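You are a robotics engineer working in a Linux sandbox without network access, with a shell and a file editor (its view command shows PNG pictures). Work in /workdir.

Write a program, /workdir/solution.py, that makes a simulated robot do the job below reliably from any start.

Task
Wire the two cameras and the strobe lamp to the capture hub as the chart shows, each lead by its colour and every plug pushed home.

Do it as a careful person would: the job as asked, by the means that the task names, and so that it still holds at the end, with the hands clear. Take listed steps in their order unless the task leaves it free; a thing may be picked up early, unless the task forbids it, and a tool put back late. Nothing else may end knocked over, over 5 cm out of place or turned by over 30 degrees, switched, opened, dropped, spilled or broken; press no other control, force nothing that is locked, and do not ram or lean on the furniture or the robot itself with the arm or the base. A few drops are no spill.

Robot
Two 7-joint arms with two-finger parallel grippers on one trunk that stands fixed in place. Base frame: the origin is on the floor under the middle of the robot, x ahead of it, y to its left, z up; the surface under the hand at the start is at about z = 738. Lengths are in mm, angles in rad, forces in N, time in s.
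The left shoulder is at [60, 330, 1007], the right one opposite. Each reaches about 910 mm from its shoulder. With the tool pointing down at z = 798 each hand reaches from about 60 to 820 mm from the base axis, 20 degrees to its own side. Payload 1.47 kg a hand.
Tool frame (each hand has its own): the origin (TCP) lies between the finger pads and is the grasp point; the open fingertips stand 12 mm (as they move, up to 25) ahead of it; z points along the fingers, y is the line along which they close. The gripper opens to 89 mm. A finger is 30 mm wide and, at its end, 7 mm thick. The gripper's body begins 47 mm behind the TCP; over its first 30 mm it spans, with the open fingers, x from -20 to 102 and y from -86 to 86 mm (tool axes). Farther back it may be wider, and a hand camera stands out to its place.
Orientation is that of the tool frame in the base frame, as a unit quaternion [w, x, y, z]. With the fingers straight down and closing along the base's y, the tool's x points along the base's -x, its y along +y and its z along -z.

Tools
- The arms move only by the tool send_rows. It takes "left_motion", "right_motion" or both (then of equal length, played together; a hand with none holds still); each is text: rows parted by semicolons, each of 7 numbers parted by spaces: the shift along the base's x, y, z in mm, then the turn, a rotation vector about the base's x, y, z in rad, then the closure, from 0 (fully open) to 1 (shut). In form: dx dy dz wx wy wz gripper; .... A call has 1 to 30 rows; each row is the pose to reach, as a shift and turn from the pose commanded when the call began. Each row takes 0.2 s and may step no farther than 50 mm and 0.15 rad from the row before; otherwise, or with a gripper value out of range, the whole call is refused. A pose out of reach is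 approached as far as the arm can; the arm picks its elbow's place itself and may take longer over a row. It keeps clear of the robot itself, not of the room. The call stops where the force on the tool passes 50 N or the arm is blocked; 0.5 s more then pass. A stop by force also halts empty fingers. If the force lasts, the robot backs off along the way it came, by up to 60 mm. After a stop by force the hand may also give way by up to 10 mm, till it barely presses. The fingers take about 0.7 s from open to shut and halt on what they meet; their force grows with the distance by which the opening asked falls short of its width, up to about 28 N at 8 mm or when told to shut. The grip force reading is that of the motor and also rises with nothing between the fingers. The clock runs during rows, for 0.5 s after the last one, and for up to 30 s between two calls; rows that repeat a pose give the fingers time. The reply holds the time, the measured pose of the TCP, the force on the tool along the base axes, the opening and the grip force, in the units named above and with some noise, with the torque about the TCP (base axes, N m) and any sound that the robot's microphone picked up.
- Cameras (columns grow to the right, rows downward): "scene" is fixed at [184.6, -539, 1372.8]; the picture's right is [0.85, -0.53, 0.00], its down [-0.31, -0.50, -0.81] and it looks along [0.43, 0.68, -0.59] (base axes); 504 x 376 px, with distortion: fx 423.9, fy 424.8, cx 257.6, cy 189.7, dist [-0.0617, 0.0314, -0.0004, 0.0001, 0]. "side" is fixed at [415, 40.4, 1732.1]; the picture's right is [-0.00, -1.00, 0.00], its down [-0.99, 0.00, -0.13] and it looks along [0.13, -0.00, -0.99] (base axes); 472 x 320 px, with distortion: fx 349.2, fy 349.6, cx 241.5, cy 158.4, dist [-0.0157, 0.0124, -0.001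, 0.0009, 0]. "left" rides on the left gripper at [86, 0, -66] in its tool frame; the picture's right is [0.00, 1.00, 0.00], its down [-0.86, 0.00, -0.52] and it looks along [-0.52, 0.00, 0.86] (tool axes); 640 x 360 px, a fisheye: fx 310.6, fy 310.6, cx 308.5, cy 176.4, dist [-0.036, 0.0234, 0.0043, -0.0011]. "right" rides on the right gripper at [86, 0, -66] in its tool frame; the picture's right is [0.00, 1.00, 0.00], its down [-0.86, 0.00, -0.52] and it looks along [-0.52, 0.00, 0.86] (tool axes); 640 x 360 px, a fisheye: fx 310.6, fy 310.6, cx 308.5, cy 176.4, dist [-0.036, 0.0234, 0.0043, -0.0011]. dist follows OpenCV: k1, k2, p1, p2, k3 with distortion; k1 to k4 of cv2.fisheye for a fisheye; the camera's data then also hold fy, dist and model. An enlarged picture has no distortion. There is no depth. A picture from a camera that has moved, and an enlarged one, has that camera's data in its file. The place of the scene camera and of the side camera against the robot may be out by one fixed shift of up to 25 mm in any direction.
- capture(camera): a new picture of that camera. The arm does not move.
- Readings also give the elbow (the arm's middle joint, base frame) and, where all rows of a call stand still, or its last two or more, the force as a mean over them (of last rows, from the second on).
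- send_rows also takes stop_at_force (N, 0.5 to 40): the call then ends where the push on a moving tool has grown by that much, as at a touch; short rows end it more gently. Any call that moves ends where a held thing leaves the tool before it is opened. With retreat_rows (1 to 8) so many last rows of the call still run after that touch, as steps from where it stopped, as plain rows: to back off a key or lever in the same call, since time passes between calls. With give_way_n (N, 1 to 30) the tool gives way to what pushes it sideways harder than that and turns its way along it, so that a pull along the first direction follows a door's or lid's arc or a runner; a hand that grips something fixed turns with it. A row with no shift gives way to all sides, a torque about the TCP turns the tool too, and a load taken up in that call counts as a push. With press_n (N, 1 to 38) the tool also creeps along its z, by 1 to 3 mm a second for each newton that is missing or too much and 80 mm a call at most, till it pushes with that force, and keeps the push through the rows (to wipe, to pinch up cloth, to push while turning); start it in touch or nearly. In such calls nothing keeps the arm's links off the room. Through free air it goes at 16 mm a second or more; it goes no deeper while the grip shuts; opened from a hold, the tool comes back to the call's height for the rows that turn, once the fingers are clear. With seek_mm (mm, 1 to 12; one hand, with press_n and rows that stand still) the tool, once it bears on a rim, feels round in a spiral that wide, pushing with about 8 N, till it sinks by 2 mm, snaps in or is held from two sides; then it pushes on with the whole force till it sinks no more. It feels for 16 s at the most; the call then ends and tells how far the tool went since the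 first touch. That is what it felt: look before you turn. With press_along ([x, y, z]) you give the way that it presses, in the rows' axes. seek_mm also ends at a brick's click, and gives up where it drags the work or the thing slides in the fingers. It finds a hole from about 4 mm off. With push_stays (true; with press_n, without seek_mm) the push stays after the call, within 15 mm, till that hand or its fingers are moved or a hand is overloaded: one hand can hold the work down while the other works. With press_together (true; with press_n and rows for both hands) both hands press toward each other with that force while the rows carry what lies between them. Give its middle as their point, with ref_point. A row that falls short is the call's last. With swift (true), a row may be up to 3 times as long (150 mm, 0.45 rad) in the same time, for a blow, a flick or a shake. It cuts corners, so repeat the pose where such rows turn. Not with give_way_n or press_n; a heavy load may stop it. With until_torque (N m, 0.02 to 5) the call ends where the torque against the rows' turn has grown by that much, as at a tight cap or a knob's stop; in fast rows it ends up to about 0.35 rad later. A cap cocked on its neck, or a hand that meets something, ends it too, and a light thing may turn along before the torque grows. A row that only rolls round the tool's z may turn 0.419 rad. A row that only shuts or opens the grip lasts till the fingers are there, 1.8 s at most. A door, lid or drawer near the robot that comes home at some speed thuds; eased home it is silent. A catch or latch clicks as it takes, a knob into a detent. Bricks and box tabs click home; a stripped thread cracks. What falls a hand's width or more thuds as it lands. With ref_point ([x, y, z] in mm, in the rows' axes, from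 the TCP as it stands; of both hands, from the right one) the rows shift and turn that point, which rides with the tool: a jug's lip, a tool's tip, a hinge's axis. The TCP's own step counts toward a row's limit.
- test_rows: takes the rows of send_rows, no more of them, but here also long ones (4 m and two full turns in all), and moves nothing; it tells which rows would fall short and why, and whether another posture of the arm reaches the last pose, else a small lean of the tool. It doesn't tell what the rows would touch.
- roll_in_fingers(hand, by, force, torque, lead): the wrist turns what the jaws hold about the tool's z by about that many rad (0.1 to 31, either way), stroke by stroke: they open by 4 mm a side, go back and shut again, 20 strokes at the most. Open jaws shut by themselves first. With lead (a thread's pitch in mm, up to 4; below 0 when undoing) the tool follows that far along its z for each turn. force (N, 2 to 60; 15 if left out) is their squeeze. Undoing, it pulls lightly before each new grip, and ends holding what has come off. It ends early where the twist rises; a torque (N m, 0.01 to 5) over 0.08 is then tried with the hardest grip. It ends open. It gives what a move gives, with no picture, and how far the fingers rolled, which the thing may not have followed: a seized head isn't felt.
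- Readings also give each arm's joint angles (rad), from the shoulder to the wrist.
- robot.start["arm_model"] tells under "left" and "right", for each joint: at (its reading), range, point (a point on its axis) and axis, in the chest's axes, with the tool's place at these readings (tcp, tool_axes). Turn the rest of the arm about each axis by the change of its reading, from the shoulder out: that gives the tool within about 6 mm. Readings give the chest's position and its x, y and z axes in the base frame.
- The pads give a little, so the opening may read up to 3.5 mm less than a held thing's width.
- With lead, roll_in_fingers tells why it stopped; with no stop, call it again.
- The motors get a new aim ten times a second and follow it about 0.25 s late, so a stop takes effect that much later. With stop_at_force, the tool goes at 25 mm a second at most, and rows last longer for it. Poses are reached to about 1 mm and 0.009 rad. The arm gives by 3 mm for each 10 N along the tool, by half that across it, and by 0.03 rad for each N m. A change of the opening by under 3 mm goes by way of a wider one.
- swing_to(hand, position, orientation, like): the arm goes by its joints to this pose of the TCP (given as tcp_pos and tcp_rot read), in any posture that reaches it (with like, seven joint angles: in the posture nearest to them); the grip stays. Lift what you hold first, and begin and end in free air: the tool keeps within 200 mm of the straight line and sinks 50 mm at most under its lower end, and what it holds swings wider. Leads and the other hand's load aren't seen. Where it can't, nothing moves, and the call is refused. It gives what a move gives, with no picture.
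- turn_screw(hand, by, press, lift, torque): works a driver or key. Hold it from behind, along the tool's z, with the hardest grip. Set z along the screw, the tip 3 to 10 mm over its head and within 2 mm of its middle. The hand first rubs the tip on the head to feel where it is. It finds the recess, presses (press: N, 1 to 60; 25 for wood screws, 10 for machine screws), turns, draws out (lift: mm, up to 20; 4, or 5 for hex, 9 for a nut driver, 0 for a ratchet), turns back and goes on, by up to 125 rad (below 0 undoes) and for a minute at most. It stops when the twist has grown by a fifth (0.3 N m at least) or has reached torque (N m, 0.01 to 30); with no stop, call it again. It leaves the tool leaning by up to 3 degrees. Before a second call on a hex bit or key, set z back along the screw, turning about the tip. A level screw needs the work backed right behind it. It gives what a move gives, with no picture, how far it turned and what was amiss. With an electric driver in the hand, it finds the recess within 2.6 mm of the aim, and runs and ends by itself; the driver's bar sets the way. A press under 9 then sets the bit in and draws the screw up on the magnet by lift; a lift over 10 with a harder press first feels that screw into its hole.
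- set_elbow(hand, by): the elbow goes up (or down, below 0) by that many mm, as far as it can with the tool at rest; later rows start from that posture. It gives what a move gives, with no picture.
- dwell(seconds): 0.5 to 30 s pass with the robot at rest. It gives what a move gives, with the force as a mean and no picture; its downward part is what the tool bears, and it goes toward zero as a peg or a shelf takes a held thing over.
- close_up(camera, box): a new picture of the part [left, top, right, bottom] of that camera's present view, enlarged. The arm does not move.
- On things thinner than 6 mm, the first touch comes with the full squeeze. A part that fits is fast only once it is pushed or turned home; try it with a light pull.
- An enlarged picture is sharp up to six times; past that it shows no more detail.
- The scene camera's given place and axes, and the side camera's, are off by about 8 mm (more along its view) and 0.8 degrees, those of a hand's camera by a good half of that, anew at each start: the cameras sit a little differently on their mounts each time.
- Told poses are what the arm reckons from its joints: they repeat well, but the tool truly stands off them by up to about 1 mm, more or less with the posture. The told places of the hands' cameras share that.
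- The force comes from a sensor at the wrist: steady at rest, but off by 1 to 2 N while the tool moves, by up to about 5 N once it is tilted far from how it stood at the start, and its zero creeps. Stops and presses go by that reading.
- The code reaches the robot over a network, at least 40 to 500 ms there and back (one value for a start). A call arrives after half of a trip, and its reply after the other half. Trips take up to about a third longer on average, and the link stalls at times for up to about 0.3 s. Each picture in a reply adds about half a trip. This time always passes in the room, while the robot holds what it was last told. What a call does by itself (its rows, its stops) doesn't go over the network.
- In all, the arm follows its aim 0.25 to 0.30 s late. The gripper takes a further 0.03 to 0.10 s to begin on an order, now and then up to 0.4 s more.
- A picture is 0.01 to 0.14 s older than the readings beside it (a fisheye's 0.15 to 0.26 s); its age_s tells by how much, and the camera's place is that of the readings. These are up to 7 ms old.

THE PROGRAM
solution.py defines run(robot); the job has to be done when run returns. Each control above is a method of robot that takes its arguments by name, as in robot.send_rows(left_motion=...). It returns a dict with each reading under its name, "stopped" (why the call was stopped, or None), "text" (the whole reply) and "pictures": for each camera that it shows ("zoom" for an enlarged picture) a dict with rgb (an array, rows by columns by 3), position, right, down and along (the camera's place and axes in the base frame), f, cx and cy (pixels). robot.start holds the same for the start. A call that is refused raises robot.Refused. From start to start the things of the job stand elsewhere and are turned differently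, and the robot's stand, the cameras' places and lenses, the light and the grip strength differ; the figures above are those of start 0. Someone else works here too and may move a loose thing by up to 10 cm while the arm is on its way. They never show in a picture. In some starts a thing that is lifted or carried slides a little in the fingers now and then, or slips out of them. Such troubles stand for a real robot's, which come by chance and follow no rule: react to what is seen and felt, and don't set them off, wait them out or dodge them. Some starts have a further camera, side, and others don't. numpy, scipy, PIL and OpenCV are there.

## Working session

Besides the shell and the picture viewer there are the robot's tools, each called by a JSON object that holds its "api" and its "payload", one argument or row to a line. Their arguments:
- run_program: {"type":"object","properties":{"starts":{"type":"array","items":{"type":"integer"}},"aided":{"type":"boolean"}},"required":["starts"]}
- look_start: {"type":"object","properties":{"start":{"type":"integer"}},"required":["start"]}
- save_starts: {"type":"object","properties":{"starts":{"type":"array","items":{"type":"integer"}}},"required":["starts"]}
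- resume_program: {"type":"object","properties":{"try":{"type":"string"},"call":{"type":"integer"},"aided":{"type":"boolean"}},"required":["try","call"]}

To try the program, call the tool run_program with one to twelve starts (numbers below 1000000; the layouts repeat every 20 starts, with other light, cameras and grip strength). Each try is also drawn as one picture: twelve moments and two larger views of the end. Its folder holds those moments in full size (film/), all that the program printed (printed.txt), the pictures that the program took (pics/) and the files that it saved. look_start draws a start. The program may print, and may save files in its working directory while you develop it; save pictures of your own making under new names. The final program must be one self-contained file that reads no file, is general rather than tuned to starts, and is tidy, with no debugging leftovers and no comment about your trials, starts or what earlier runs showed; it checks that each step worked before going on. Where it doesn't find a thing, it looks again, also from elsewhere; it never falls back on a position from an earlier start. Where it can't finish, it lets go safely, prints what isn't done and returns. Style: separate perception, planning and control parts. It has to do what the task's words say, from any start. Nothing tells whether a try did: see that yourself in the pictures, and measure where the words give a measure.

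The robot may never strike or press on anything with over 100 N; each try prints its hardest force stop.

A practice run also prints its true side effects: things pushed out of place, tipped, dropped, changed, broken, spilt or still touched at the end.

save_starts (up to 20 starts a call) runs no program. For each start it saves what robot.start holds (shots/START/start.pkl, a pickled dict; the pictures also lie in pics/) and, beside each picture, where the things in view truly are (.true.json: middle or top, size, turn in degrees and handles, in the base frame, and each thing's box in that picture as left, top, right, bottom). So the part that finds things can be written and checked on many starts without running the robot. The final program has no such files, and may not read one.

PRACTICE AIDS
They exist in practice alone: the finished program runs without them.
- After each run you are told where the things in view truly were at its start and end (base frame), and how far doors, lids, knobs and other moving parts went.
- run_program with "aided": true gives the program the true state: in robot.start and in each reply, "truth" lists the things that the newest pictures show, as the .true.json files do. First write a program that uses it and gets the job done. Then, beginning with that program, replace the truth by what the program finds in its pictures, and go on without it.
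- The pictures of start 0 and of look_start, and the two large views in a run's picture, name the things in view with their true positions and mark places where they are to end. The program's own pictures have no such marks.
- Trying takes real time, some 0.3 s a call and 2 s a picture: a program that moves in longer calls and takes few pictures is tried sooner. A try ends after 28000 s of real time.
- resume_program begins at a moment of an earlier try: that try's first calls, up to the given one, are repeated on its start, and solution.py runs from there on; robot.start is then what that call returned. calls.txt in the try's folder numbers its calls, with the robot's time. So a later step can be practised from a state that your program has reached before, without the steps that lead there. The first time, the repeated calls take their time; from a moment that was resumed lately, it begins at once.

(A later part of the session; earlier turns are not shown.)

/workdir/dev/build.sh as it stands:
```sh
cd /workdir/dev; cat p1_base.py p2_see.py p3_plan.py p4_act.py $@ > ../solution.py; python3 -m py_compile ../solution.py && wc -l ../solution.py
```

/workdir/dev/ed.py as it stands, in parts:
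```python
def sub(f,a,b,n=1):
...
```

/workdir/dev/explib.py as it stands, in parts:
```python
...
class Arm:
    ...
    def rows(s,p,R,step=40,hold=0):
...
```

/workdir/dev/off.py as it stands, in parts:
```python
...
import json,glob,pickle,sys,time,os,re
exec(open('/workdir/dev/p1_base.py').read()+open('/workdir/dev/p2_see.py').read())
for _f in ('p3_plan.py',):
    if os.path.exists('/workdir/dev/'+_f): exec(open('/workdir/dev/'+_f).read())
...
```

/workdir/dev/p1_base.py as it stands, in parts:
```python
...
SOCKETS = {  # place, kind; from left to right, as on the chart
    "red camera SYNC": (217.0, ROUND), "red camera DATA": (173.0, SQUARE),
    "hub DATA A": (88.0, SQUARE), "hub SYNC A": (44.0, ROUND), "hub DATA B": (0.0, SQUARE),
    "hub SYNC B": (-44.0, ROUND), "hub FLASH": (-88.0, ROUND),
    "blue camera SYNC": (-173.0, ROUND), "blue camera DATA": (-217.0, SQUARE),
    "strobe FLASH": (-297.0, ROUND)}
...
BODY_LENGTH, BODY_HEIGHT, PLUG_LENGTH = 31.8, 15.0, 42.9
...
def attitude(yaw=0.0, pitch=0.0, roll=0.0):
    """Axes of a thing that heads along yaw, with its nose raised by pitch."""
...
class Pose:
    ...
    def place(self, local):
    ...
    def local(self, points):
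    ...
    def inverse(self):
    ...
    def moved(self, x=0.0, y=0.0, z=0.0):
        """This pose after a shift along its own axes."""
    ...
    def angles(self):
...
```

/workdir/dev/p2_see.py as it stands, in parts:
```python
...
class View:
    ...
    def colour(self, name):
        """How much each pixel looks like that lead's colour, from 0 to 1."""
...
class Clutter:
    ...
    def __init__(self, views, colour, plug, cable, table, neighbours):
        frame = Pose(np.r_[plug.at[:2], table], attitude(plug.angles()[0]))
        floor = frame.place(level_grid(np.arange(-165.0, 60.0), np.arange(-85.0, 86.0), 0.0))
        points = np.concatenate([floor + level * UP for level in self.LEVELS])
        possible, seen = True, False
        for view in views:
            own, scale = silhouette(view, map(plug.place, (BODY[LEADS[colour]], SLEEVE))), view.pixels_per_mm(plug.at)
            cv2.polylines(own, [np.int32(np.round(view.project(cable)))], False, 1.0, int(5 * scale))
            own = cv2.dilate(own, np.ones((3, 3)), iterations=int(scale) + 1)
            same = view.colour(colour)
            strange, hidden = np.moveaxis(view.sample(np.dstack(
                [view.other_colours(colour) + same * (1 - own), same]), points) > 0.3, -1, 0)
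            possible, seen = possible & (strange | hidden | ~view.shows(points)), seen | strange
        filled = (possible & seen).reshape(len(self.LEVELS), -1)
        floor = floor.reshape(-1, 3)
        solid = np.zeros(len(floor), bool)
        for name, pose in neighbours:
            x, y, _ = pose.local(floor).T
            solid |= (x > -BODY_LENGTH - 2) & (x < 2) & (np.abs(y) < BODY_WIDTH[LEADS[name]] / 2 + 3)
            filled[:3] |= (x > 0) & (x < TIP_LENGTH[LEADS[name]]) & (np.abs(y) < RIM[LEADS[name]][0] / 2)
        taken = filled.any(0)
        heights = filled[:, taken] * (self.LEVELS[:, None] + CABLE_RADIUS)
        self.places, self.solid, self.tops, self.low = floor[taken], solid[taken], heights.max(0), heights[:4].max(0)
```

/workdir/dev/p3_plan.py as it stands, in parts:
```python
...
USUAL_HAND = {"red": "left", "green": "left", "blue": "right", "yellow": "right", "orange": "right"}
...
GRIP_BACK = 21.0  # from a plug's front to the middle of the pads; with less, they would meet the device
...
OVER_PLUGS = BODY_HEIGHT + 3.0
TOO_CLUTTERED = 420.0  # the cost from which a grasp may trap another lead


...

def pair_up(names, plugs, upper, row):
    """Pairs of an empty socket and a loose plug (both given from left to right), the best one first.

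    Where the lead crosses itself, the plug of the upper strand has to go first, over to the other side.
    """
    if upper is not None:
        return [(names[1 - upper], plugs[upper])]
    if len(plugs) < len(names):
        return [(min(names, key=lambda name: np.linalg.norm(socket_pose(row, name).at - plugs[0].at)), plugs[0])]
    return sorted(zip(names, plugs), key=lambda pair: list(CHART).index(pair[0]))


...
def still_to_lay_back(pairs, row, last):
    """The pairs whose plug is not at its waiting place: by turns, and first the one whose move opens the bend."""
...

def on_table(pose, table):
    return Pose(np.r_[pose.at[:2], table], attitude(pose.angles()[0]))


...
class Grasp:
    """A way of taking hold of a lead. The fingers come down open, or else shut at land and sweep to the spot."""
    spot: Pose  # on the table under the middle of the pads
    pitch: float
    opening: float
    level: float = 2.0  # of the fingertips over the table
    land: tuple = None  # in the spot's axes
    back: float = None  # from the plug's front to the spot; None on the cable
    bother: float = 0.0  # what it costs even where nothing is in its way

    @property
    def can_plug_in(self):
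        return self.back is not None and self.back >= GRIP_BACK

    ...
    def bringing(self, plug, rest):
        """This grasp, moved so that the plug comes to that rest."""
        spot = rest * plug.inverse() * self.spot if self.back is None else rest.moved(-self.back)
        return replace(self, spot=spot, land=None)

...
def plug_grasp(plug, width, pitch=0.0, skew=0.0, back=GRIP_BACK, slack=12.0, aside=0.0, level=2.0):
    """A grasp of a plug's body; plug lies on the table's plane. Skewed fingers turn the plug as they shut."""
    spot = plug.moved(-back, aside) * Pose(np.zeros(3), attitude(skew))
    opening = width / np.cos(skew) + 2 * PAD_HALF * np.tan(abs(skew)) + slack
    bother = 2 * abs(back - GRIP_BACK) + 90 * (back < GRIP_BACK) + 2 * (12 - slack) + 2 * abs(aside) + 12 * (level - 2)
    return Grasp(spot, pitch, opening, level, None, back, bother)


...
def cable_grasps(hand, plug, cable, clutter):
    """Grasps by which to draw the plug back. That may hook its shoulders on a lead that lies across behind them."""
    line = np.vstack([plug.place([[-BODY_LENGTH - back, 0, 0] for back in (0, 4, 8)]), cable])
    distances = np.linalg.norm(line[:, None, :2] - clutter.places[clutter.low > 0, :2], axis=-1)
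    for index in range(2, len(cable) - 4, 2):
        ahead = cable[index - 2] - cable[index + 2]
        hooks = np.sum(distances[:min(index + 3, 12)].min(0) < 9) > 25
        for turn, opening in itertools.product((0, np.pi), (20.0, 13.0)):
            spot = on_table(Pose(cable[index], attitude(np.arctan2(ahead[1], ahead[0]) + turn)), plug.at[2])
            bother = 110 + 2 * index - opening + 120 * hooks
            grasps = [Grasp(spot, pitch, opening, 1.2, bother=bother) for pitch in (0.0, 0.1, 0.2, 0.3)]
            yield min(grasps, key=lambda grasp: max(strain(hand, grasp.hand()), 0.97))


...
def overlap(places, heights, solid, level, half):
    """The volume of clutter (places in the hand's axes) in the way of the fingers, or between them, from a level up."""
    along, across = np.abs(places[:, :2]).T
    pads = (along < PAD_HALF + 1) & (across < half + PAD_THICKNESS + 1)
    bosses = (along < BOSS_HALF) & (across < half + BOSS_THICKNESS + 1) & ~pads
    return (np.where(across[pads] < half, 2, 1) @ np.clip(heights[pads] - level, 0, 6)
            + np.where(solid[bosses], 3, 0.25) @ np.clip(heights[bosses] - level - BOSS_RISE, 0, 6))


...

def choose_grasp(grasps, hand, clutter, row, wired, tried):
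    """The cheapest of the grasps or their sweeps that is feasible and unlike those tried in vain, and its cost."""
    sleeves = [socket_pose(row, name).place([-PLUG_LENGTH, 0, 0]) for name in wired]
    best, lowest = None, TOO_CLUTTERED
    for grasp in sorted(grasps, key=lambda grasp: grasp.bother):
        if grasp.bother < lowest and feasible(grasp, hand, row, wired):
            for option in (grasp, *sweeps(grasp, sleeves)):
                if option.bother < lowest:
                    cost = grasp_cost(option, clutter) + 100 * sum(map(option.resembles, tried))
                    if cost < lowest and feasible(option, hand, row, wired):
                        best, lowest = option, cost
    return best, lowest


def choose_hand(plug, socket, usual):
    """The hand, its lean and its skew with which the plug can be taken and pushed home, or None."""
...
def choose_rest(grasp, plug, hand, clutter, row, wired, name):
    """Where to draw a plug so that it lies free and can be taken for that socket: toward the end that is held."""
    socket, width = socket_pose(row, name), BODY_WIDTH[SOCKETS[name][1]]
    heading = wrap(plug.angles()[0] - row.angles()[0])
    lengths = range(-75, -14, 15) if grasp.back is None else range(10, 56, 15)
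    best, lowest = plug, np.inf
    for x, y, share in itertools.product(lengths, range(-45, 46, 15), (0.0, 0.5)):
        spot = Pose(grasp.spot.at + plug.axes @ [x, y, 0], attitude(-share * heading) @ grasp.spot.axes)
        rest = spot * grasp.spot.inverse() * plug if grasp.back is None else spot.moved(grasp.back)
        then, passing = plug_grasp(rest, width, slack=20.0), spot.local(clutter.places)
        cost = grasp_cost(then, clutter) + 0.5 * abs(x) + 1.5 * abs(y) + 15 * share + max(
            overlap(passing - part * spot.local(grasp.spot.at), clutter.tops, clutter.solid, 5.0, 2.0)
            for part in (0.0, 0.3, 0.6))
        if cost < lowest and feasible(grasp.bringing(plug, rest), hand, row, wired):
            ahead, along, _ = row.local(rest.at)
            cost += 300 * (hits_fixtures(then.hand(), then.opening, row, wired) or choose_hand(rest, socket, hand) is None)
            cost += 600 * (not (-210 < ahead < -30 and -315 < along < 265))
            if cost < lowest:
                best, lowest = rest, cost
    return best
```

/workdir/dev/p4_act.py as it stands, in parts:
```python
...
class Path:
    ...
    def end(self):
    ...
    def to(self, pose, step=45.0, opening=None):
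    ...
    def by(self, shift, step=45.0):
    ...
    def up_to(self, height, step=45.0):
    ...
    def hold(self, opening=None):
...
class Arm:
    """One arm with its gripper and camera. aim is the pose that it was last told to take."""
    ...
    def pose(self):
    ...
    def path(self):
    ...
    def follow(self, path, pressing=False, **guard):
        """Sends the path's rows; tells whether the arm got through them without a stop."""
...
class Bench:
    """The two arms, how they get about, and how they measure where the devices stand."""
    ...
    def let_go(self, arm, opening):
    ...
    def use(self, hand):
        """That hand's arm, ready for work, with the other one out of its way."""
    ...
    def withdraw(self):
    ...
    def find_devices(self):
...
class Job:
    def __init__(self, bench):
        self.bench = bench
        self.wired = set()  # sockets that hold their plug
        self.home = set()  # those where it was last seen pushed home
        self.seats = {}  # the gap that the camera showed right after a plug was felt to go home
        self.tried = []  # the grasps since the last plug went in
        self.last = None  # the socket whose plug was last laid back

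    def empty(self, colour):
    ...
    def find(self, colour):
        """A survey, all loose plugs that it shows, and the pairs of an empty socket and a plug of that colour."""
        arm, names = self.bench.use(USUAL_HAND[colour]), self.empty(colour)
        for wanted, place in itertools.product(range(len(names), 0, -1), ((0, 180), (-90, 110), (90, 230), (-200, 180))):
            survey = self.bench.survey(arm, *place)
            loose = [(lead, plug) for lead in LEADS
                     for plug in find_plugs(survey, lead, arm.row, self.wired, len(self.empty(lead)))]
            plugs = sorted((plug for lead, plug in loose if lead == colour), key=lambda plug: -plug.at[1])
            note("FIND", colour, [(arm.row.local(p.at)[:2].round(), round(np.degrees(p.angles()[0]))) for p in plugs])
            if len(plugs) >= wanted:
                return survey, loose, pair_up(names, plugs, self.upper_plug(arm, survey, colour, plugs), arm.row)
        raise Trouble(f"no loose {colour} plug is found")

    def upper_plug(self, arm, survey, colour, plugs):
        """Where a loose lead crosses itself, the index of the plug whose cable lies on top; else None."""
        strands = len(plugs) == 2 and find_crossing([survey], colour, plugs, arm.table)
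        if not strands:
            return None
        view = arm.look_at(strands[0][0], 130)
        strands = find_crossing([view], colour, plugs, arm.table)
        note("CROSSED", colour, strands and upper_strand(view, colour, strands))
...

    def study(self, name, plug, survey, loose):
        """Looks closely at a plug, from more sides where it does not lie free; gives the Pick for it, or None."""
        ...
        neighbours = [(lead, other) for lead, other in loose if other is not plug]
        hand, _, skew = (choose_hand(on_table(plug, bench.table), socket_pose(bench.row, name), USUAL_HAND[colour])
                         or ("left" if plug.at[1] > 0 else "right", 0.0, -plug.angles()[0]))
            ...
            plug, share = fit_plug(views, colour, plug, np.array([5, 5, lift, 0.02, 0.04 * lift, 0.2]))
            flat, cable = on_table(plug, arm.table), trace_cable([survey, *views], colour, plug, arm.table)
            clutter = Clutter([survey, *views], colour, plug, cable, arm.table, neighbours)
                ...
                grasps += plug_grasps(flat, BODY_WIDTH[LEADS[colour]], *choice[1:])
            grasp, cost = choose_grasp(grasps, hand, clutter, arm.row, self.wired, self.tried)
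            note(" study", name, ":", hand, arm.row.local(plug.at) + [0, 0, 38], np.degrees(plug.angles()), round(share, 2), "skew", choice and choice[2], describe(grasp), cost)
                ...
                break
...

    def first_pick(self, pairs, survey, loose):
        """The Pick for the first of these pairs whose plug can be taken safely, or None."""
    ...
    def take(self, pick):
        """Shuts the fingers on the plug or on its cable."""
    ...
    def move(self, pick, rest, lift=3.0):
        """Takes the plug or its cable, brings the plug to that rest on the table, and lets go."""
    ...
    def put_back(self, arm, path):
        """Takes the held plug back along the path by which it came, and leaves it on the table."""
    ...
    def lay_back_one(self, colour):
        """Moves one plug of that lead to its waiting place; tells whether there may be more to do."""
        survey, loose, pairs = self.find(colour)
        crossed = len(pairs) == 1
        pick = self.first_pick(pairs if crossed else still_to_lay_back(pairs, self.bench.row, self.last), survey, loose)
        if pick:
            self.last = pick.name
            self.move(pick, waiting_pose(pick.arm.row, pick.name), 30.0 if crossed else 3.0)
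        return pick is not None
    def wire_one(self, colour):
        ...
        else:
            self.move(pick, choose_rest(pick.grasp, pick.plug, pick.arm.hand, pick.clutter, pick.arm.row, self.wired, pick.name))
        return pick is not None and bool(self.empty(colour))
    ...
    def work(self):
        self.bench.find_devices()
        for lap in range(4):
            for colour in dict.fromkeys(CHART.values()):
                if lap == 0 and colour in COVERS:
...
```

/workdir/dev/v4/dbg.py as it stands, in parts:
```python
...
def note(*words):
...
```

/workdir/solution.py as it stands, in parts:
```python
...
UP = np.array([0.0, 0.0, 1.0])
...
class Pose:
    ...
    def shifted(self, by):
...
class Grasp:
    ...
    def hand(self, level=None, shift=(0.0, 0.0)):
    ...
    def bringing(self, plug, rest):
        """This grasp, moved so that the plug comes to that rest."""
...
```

View /workdir/tmp/m.png

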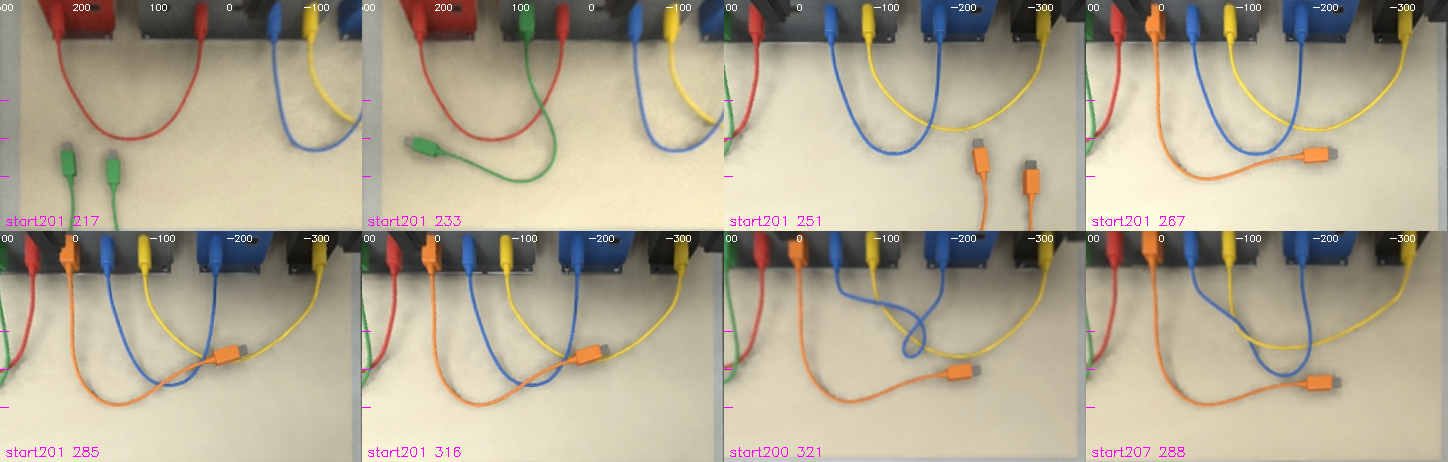

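```bash
cd /workdir/dev; python3 ortho.py 021_start200@4:8; ls ../runs/021_start201/clutter* | tail -3; python3 - <<'EOF'
import cv2,glob,numpy as np
m=cv2.imread('/workdir/tmp/m.png')
fs=sorted(glob.glob('/workdir/runs/021_start201/clutter*'))
a=np.hstack([cv2.imread(f) for f in fs[-2:]])
a=np.pad(a,((0,0),(0,m.shape[1]-a.shape[1]),(0,0)))
cv2.imwrite('/workdir/tmp/m.png',np.vstack([m,a]))
EOF
tail -32 ../runs/021_start201/log.txt | grep -A3 FIND | cut -c1-200
```

```text
../runs/021_start201/clutter23_orange.png
../runs/021_start201/clutter24_orange.png
../runs/021_start201/clutter25_orange.png
FIND orange [(array([-121., -207.]), -75)]
elbow right [-1.   0.5  1.5  2.3 -0.6  0.9 -0.9]
 study blue camera DATA : right [-123.4 -205.2    8.4] [-72.3  -0.1   1.3] 0.73 skew 0.0 None 420.0
 study blue camera DATA : right [-123.1 -203.3   12.5] [-72.   -2.6   5.2] 0.97 skew 0.0 None 420.0
```

View /workdir/tmp/m.png

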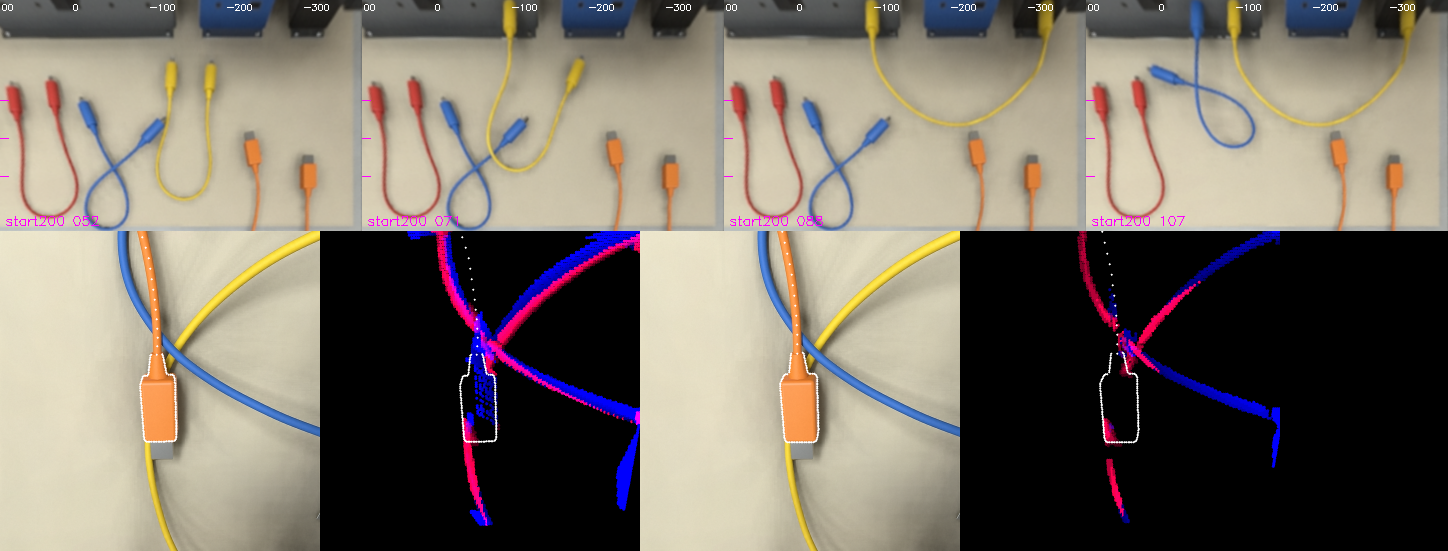

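```bash
cd /workdir/runs; for r in 019_start105 021_start205 021_start200 021_start202; do echo $r; grep -E "^ carried" $r/log.txt | sed -E 's/^ carried (True|False) [0-9.]+ (\[[^]]*\]).*/\2/' | tr '\n' ' '; echo; done; grep -E "^inspect|^   seat" 021_start205/log.txt | tail -26 | paste - - | cut -c1-150; ls 021_start205/pics | tail -24 | tr '\n' ' '
```

```text
019_start105
[-0.3  0.2 -0.2] [ 0.   0.  -0.3] [-0.1  0.3 -0.1] [-0.3  0.  -0.3] [ 0.  -0.3 -0.3] [ 0.  -0.6 -0.1] [0.2 0.2 0. ] [ 0.1  0.2 -0.2] [-0.1  0.1 -0.1] [-0.1  0.2  0. ] 
021_start205
[-0.4  0.3 -0.2] [-0.1  0.5  0. ] [-0.1  0.2  0. ] [-0.2  0.1 -0.7] [-0.1  0.9 -0.6] [-0.1 -0.3 -0.3] [-0.1 -0.7 -0.3] [ 0.  -0.7 -0.7] [ 0.1  0.2 -0.4] [-0.2  0.2 -0.6] [-0.5  1.1  0.2] [-0.2  0.9 -0.2] [-0.3  0.9 -0.3] 
021_start200
[-0.3  0.3 -0.3] [-0.1  0.6  0.1] [ 0.2  0.2 -0.3] [-0.5  0.5 -0.2] [-0.8  0.2  0. ] [-0.6  0.2 -0.3] [-0.5  0.3  0. ] [-0.7  0.2 -0.2] [-0.7  0.3 -0.1] [-0.6  0.3 -0.2] [-0.2  0.2 -0.6] [-0.3  0.2 -0.7] [-0.1  0.3 -0.3] 
021_start202
[0.  0.1 0.3] [0.4 0.2 0.3] [0.  0.  0.2] [ 0.1  0.  -0.1] [0.2 0.  0.4] [ 0.  -0.1  0.3] [-0.3 -0.2  0.2] [-0.1  0.1  0.2] [ 0.   0.2 -0.4] [0.7 0.6 0.1] [0.6 0.4 0. ] [ 0.8  0.5 -0.3] [0.9 0.8 0.1] 
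   seat [-0.1  0.  -0.3] [ 0.2 -2.1 -0.2] 1.0	inspect hub DATA B : 0.1 0.04 None
   seat [ 0.2  0.1 -0.5] [ 0.2 -1.5 -0.1] 1.0	inspect blue camera DATA : -0.2 0.02 None
   seat [ 0.2 -0.1 -0.2] [-0.4  0.5  0.6] 1.0	inspect strobe FLASH : -0.2 -0.58 -0.33
   seat [ 0.2  0.3 -0.4] [ 0.2 -1.5 -0.1] 1.0	inspect blue camera DATA : -0.16 0.02 -0.2
   seat [ 0.6  0.  -0.1] [-2.2  1.  -0. ] 1.0	inspect blue camera SYNC : -0.57 -2.3 -0.45
   seat [ 0.4 -0.3 -0.3] [ 1.8 -0.   0.2] 1.0	inspect hub FLASH : -0.42 1.7 -0.83
   seat [-0.3  0.6 -0.1] [-4.   1.   0.1] 1.0	inspect hub SYNC B : 0.26 -4.12 -0.97
   seat [ 0.9 -0.2 -0.1] [-0.3  0.9  0.2] 1.0	inspect hub SYNC B : -0.93 -0.45 -0.97
   seat [-0.  -0.2 -0.2] [ 1.9 -1.5 -0.2] 1.0	inspect hub DATA B : 0.01 1.82 0.1
   seat [ 0.9  0.5 -0.3] [0.7 0.6 0.3] 1.0	inspect hub SYNC A : -0.87 0.88 -0.85
   seat [ 0.6  0.1 -0.8] [-0.5 -0.6  0.5] 1.0	inspect hub DATA A : -0.6 -0.35 -0.61
   seat [ 0.6  0.2 -0.8] [-0.2 -0.5 -0.5] 1.0	inspect red camera DATA : -0.58 -0.12 -0.37
   seat [0.1 0.5 0.1] [0.  1.2 0.2] 1.0	inspect red camera SYNC : -0.08 0.16 -0.04
316_zoom.json 316_zoom.png 318_zoom.json 318_zoom.png 320_zoom.json 320_zoom.png 322_zoom.json 322_zoom.png 324_zoom.json 324_zoom.png 326_zoom.json 326_zoom.png 335_zoom.json 335_zoom.png 337_zoom.json 337_zoom.png 340_zoom.json 340_zoom.png 342_zoom.json 342_zoom.png 344_zoom.json 344_zoom.png 346_zoom.json 346_zoom.png 
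```

```bash
cd /workdir/dev; python3 - <<'EOF'
from ed import sub
sub('p3_plan.py','''    Where the lead crosses itself, the plug of the upper strand has to go first, over to the other side.
    """
    if upper is not None:
        return [(names[1 - upper], plugs[upper])]
''','''    Where the lead crosses itself, the plug of the upper strand goes first, if its way leads over the other one.
    """
    if upper is not None:
        beyond = SOCKETS[names[1 - upper]][0] - row.local(plugs[1 - upper].at)[1]
        if (beyond if upper else -beyond) > 35:
            return [(names[1 - upper], plugs[upper])]
''')
sub('p3_plan.py','''TOO_CLUTTERED = 420.0  # the cost from which a grasp may trap another lead
''','''COST_LIMITS = (420.0, 420.0, 1000.0, 2500.0)  # of a grasp, lap by lap; the dearer it is, the more it brushes
''')
sub('p3_plan.py','''def on_table(pose, table):
    return Pose(np.r_[pose.at[:2], table], attitude(pose.angles()[0]))
''','''def on_level(pose, height):
    return Pose(np.r_[pose.at[:2], height], attitude(pose.angles()[0]))


def footing(plug, table):
    """The level pose under a lying plug's front: on the table, or on the cable that it has come to rest on."""
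    underside = plug.place([-GRIP_BACK, 0, 0])[2] - BODY_HEIGHT / 2
    return on_level(plug, underside if underside > table + 2.5 else table)
''')
sub('p3_plan.py','spot: Pose  # on the table under the middle of the pads','spot: Pose  # under the middle of the pads, at the height on which the thing lies')
sub('p3_plan.py','# of the fingertips over the table','# of the fingertips over the spot')
sub('p3_plan.py',"A grasp of a plug's body; plug lies on the table's plane.","A grasp of the body of a plug, given by its footing.")
sub('p3_plan.py','''spot = on_table(Pose(cable[index], attitude(np.arctan2(ahead[1], ahead[0]) + turn)), plug.at[2])''',
'''spot = on_level(Pose(cable[index], attitude(np.arctan2(ahead[1], ahead[0]) + turn)), clutter.table)''')
sub('p3_plan.py','''    along, across = np.abs(places[:, :2]).T
''','''    (along, across), heights = np.abs(places[:, :2]).T, heights + places[:, 2]
''')
sub('p3_plan.py','def choose_grasp(grasps, hand, clutter, row, wired, tried):','def choose_grasp(grasps, hand, clutter, row, wired, tried, limit):')
sub('p3_plan.py','best, lowest = None, TOO_CLUTTERED','best, lowest = None, limit')
sub('p3_plan.py','''        rest = spot * grasp.spot.inverse() * plug if grasp.back is None else spot.moved(grasp.back)
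''','''        rest = on_level(spot * grasp.spot.inverse() * plug if grasp.back is None else spot.moved(grasp.back), clutter.table)
''')
sub('p3_plan.py','''        spot = rest * plug.inverse() * self.spot if self.back is None else rest.moved(-self.back)
        return replace(self, spot=spot, land=None)''','''        spot = rest * plug.inverse() * self.spot if self.back is None else rest.moved(-self.back)
        return replace(self, spot=on_level(spot, rest.at[2]), land=None)''')
sub('p2_see.py','''        frame = Pose(np.r_[plug.at[:2], table], attitude(plug.angles()[0]))
        floor''','''        self.table, frame = table, Pose(np.r_[plug.at[:2], table], attitude(plug.angles()[0]))
        floor''')
sub('p4_act.py','choose_hand(on_table(plug, bench.table)','choose_hand(on_level(plug, bench.table)')
sub('p4_act.py','flat, cable = on_table(plug, arm.table),','flat, cable = footing(plug, arm.table),')
sub('p4_act.py','self.wired, self.tried)','self.wired, self.tried, self.cost_limit)')
sub('p4_act.py','''        self.last = None ''','''        self.cost_limit = COST_LIMITS[0]
        self.last = None ''')
sub('p4_act.py','''        for lap in range(4):
''','''        for lap, self.cost_limit in enumerate(COST_LIMITS):
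''')
sub('p4_act.py','''        """A survey, all loose plugs that it shows, and the pairs of an empty socket and a plug of that colour."""''',
'''        """A survey, all loose plugs that it shows, and those of that colour from left to right."""''')
sub('p4_act.py','''                return survey, loose, pair_up(names, plugs, self.upper_plug(arm, survey, colour, plugs), arm.row)
''','''                return survey, loose, plugs
''')
sub('p4_act.py','''    def upper_plug(self, arm, survey, colour, plugs):
        """Where a loose lead crosses itself, the index of the plug whose cable lies on top; else None."""
''','''    def upper_plug(self, survey, colour, plugs):
        """Where a loose lead crosses itself, the index of the plug whose cable lies on top; else None."""
        arm = self.bench.use(USUAL_HAND[colour])
''')
sub('p4_act.py','''        survey, loose, pairs = self.find(colour)
        crossed = len(pairs) == 1
        pick = self.first_pick(pairs if crossed else still_to_lay_back(pairs, self.bench.row, self.last), survey, loose)
''','''        survey, loose, plugs = self.find(colour)
        pairs = pair_up(self.empty(colour), plugs, self.bench.row)
        pick = self.first_pick(still_to_lay_back(pairs, self.bench.row, self.last), survey, loose)
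''')
sub('p4_act.py',''', pick.name), 30.0 if crossed else 3.0)''',''', pick.name))''')
sub('p4_act.py','''        survey, loose, pairs = self.find(colour)
        pick = self.first_pick(pairs, survey, loose)
''','''        survey, loose, plugs = self.find(colour)
        pairs = pair_up(self.empty(colour), plugs, self.bench.row, self.upper_plug(survey, colour, plugs))
        pick = self.first_pick(pairs, survey, loose)
''')
sub('p3_plan.py','def pair_up(names, plugs, upper, row):','def pair_up(names, plugs, row, upper=None):')
EOF
grep -n "on_table" p*.py; grep -n -A12 "def move" p4_act.py
```

```text
357:    def move(self, pick, rest, lift=3.0):
358-        """Takes the plug or its cable, brings the plug to that rest on the table, and lets go."""
359-        arm, goal = pick.arm, pick.grasp.bringing(pick.plug, rest)
360-        self.take(pick)
361-        path = arm.path().by(lift * UP, 15).to(goal.hand(goal.level + lift), 15).to(goal.hand(max(goal.level, 2.0)), 15)
362-        arm.follow(path.hold(), stop_at_force=3.5)
363-        note(" dragged", arm.row.local(goal.spot.at), arm.pose.at - goal.hand().at, arm.width)
364-        if arm.pose.at[2] > goal.hand().at[2] + 12:
365-            return self.put_back(arm, path)
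366-        self.bench.let_go(arm, goal.opening)
367-
368-    def put_back(self, arm, path):
369-        """Takes the held plug back along the path by which it came, and leaves it on the table."""
```

```bash
cd /workdir/dev; python3 - <<'EOF'
from ed import sub
sub('p4_act.py','def move(self, pick, rest, lift=3.0):','def move(self, pick, rest):')
sub('p4_act.py','''        path = arm.path().by(lift * UP, 15).to(goal.hand(goal.level + lift), 15).to(goal.hand(max(goal.level, 2.0)), 15)
        arm.follow(path.hold(), stop_at_force=3.5)
''','''        path, end = arm.path().by(3 * UP), goal.hand(max(goal.level, 2.0))
        arm.follow(path.to(end.shifted((path.end.at[2] - end.at[2]) * UP), 15).to(end, 15).hold(), stop_at_force=3.5)
''')
sub('p4_act.py','''        if arm.pose.at[2] > goal.hand().at[2] + 12:
            return self.put_back(arm, path)
''','')
EOF
cat > cross.py <<'EOF'


_follow, _carry, _S = Arm.follow, Job.carry, {"rng": None, "armed": False, "left": {}}


def _slippy_follow(self, path, pressing=False, **guard):
    if not _S["armed"]:
        return _follow(self, path, pressing, **guard)
    _S["armed"] = False
    k = int(_S["rng"].integers(7, len(path.rows) - 6)) if len(path.rows) > 14 else len(path.rows) // 2
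    part = self.path()
    part.rows = path.rows[:k + 1]
    _follow(self, part, pressing, **guard)
    note("DROP", k, "of", len(path.rows), self.row.local(self.pose.at).round())
    _follow(self, self.path().hold(26.0).hold().hold(), True)
    _follow(self, self.path().up_to(self.table + 105).hold(0.0), True)
    return False


def _slippy_carry(self, pick, goal):
    _S["armed"] = _S["left"].pop(pick.name, False)
    return _carry(self, pick, goal)


Arm.follow, Job.carry = _slippy_follow, _slippy_carry
_find_devices = Bench.find_devices


def run(robot):
    bench = Bench(robot)
    job = Job(bench)
    bench.find_devices()
    _S["rng"] = np.random.default_rng(int(np.asarray(robot.start["pictures"]["left"]["rgb"]).sum()))
    for (x, y), (colour, top) in {(668, 80): ("orange", 0), (618, 80): ("yellow", 1), (668, 30): ("red", 0),
                                  (568, -70): ("green", 1), (718, -70): ("orange", 1)}.items():
        if np.linalg.norm(bench.row.at[:2] - [x, y]) < 24:
            survey, loose, plugs = job.find(colour)
            pick = job.study(job.empty(colour)[top], plugs[top], survey, loose)
            other = on_level(plugs[1 - top], pick.arm.table)
            sign = 1 if top else -1
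            rest = other.moved(-12, 48 * sign) * Pose(np.zeros(3), attitude(0.6 * sign))
            goal = pick.grasp.bringing(pick.plug, rest)
            job.take(pick)
            pick.arm.follow(pick.arm.path().by(24 * UP, 15).to(goal.hand(26), 25).to(goal.hand(3), 15).hold())
            bench.let_go(pick.arm, goal.opening)
            job.tried.clear()
            note("MADE CROSS", colour, top)
            break
    else:
        _S["left"] = {"blue camera DATA": True, "red camera DATA": True, "hub DATA B": True}
    bench.find_devices = lambda: None
    job.work()
    bench.withdraw()
    undone = [name for name in SOCKETS if name not in job.home]
    print("not done: " + ", ".join(undone) if undone else "all ten plugs are home")
EOF
sh build.sh dbg.py cross.py; python3 undef.py ../solution.py | grep -v "unused local"
```

```text
1482 ../solution.py
unused globals ['_find_devices', 'run']
long lines [230, 346, 453, 503, 817, 824, 1105, 1362, 1423, 1425, 1427]
```

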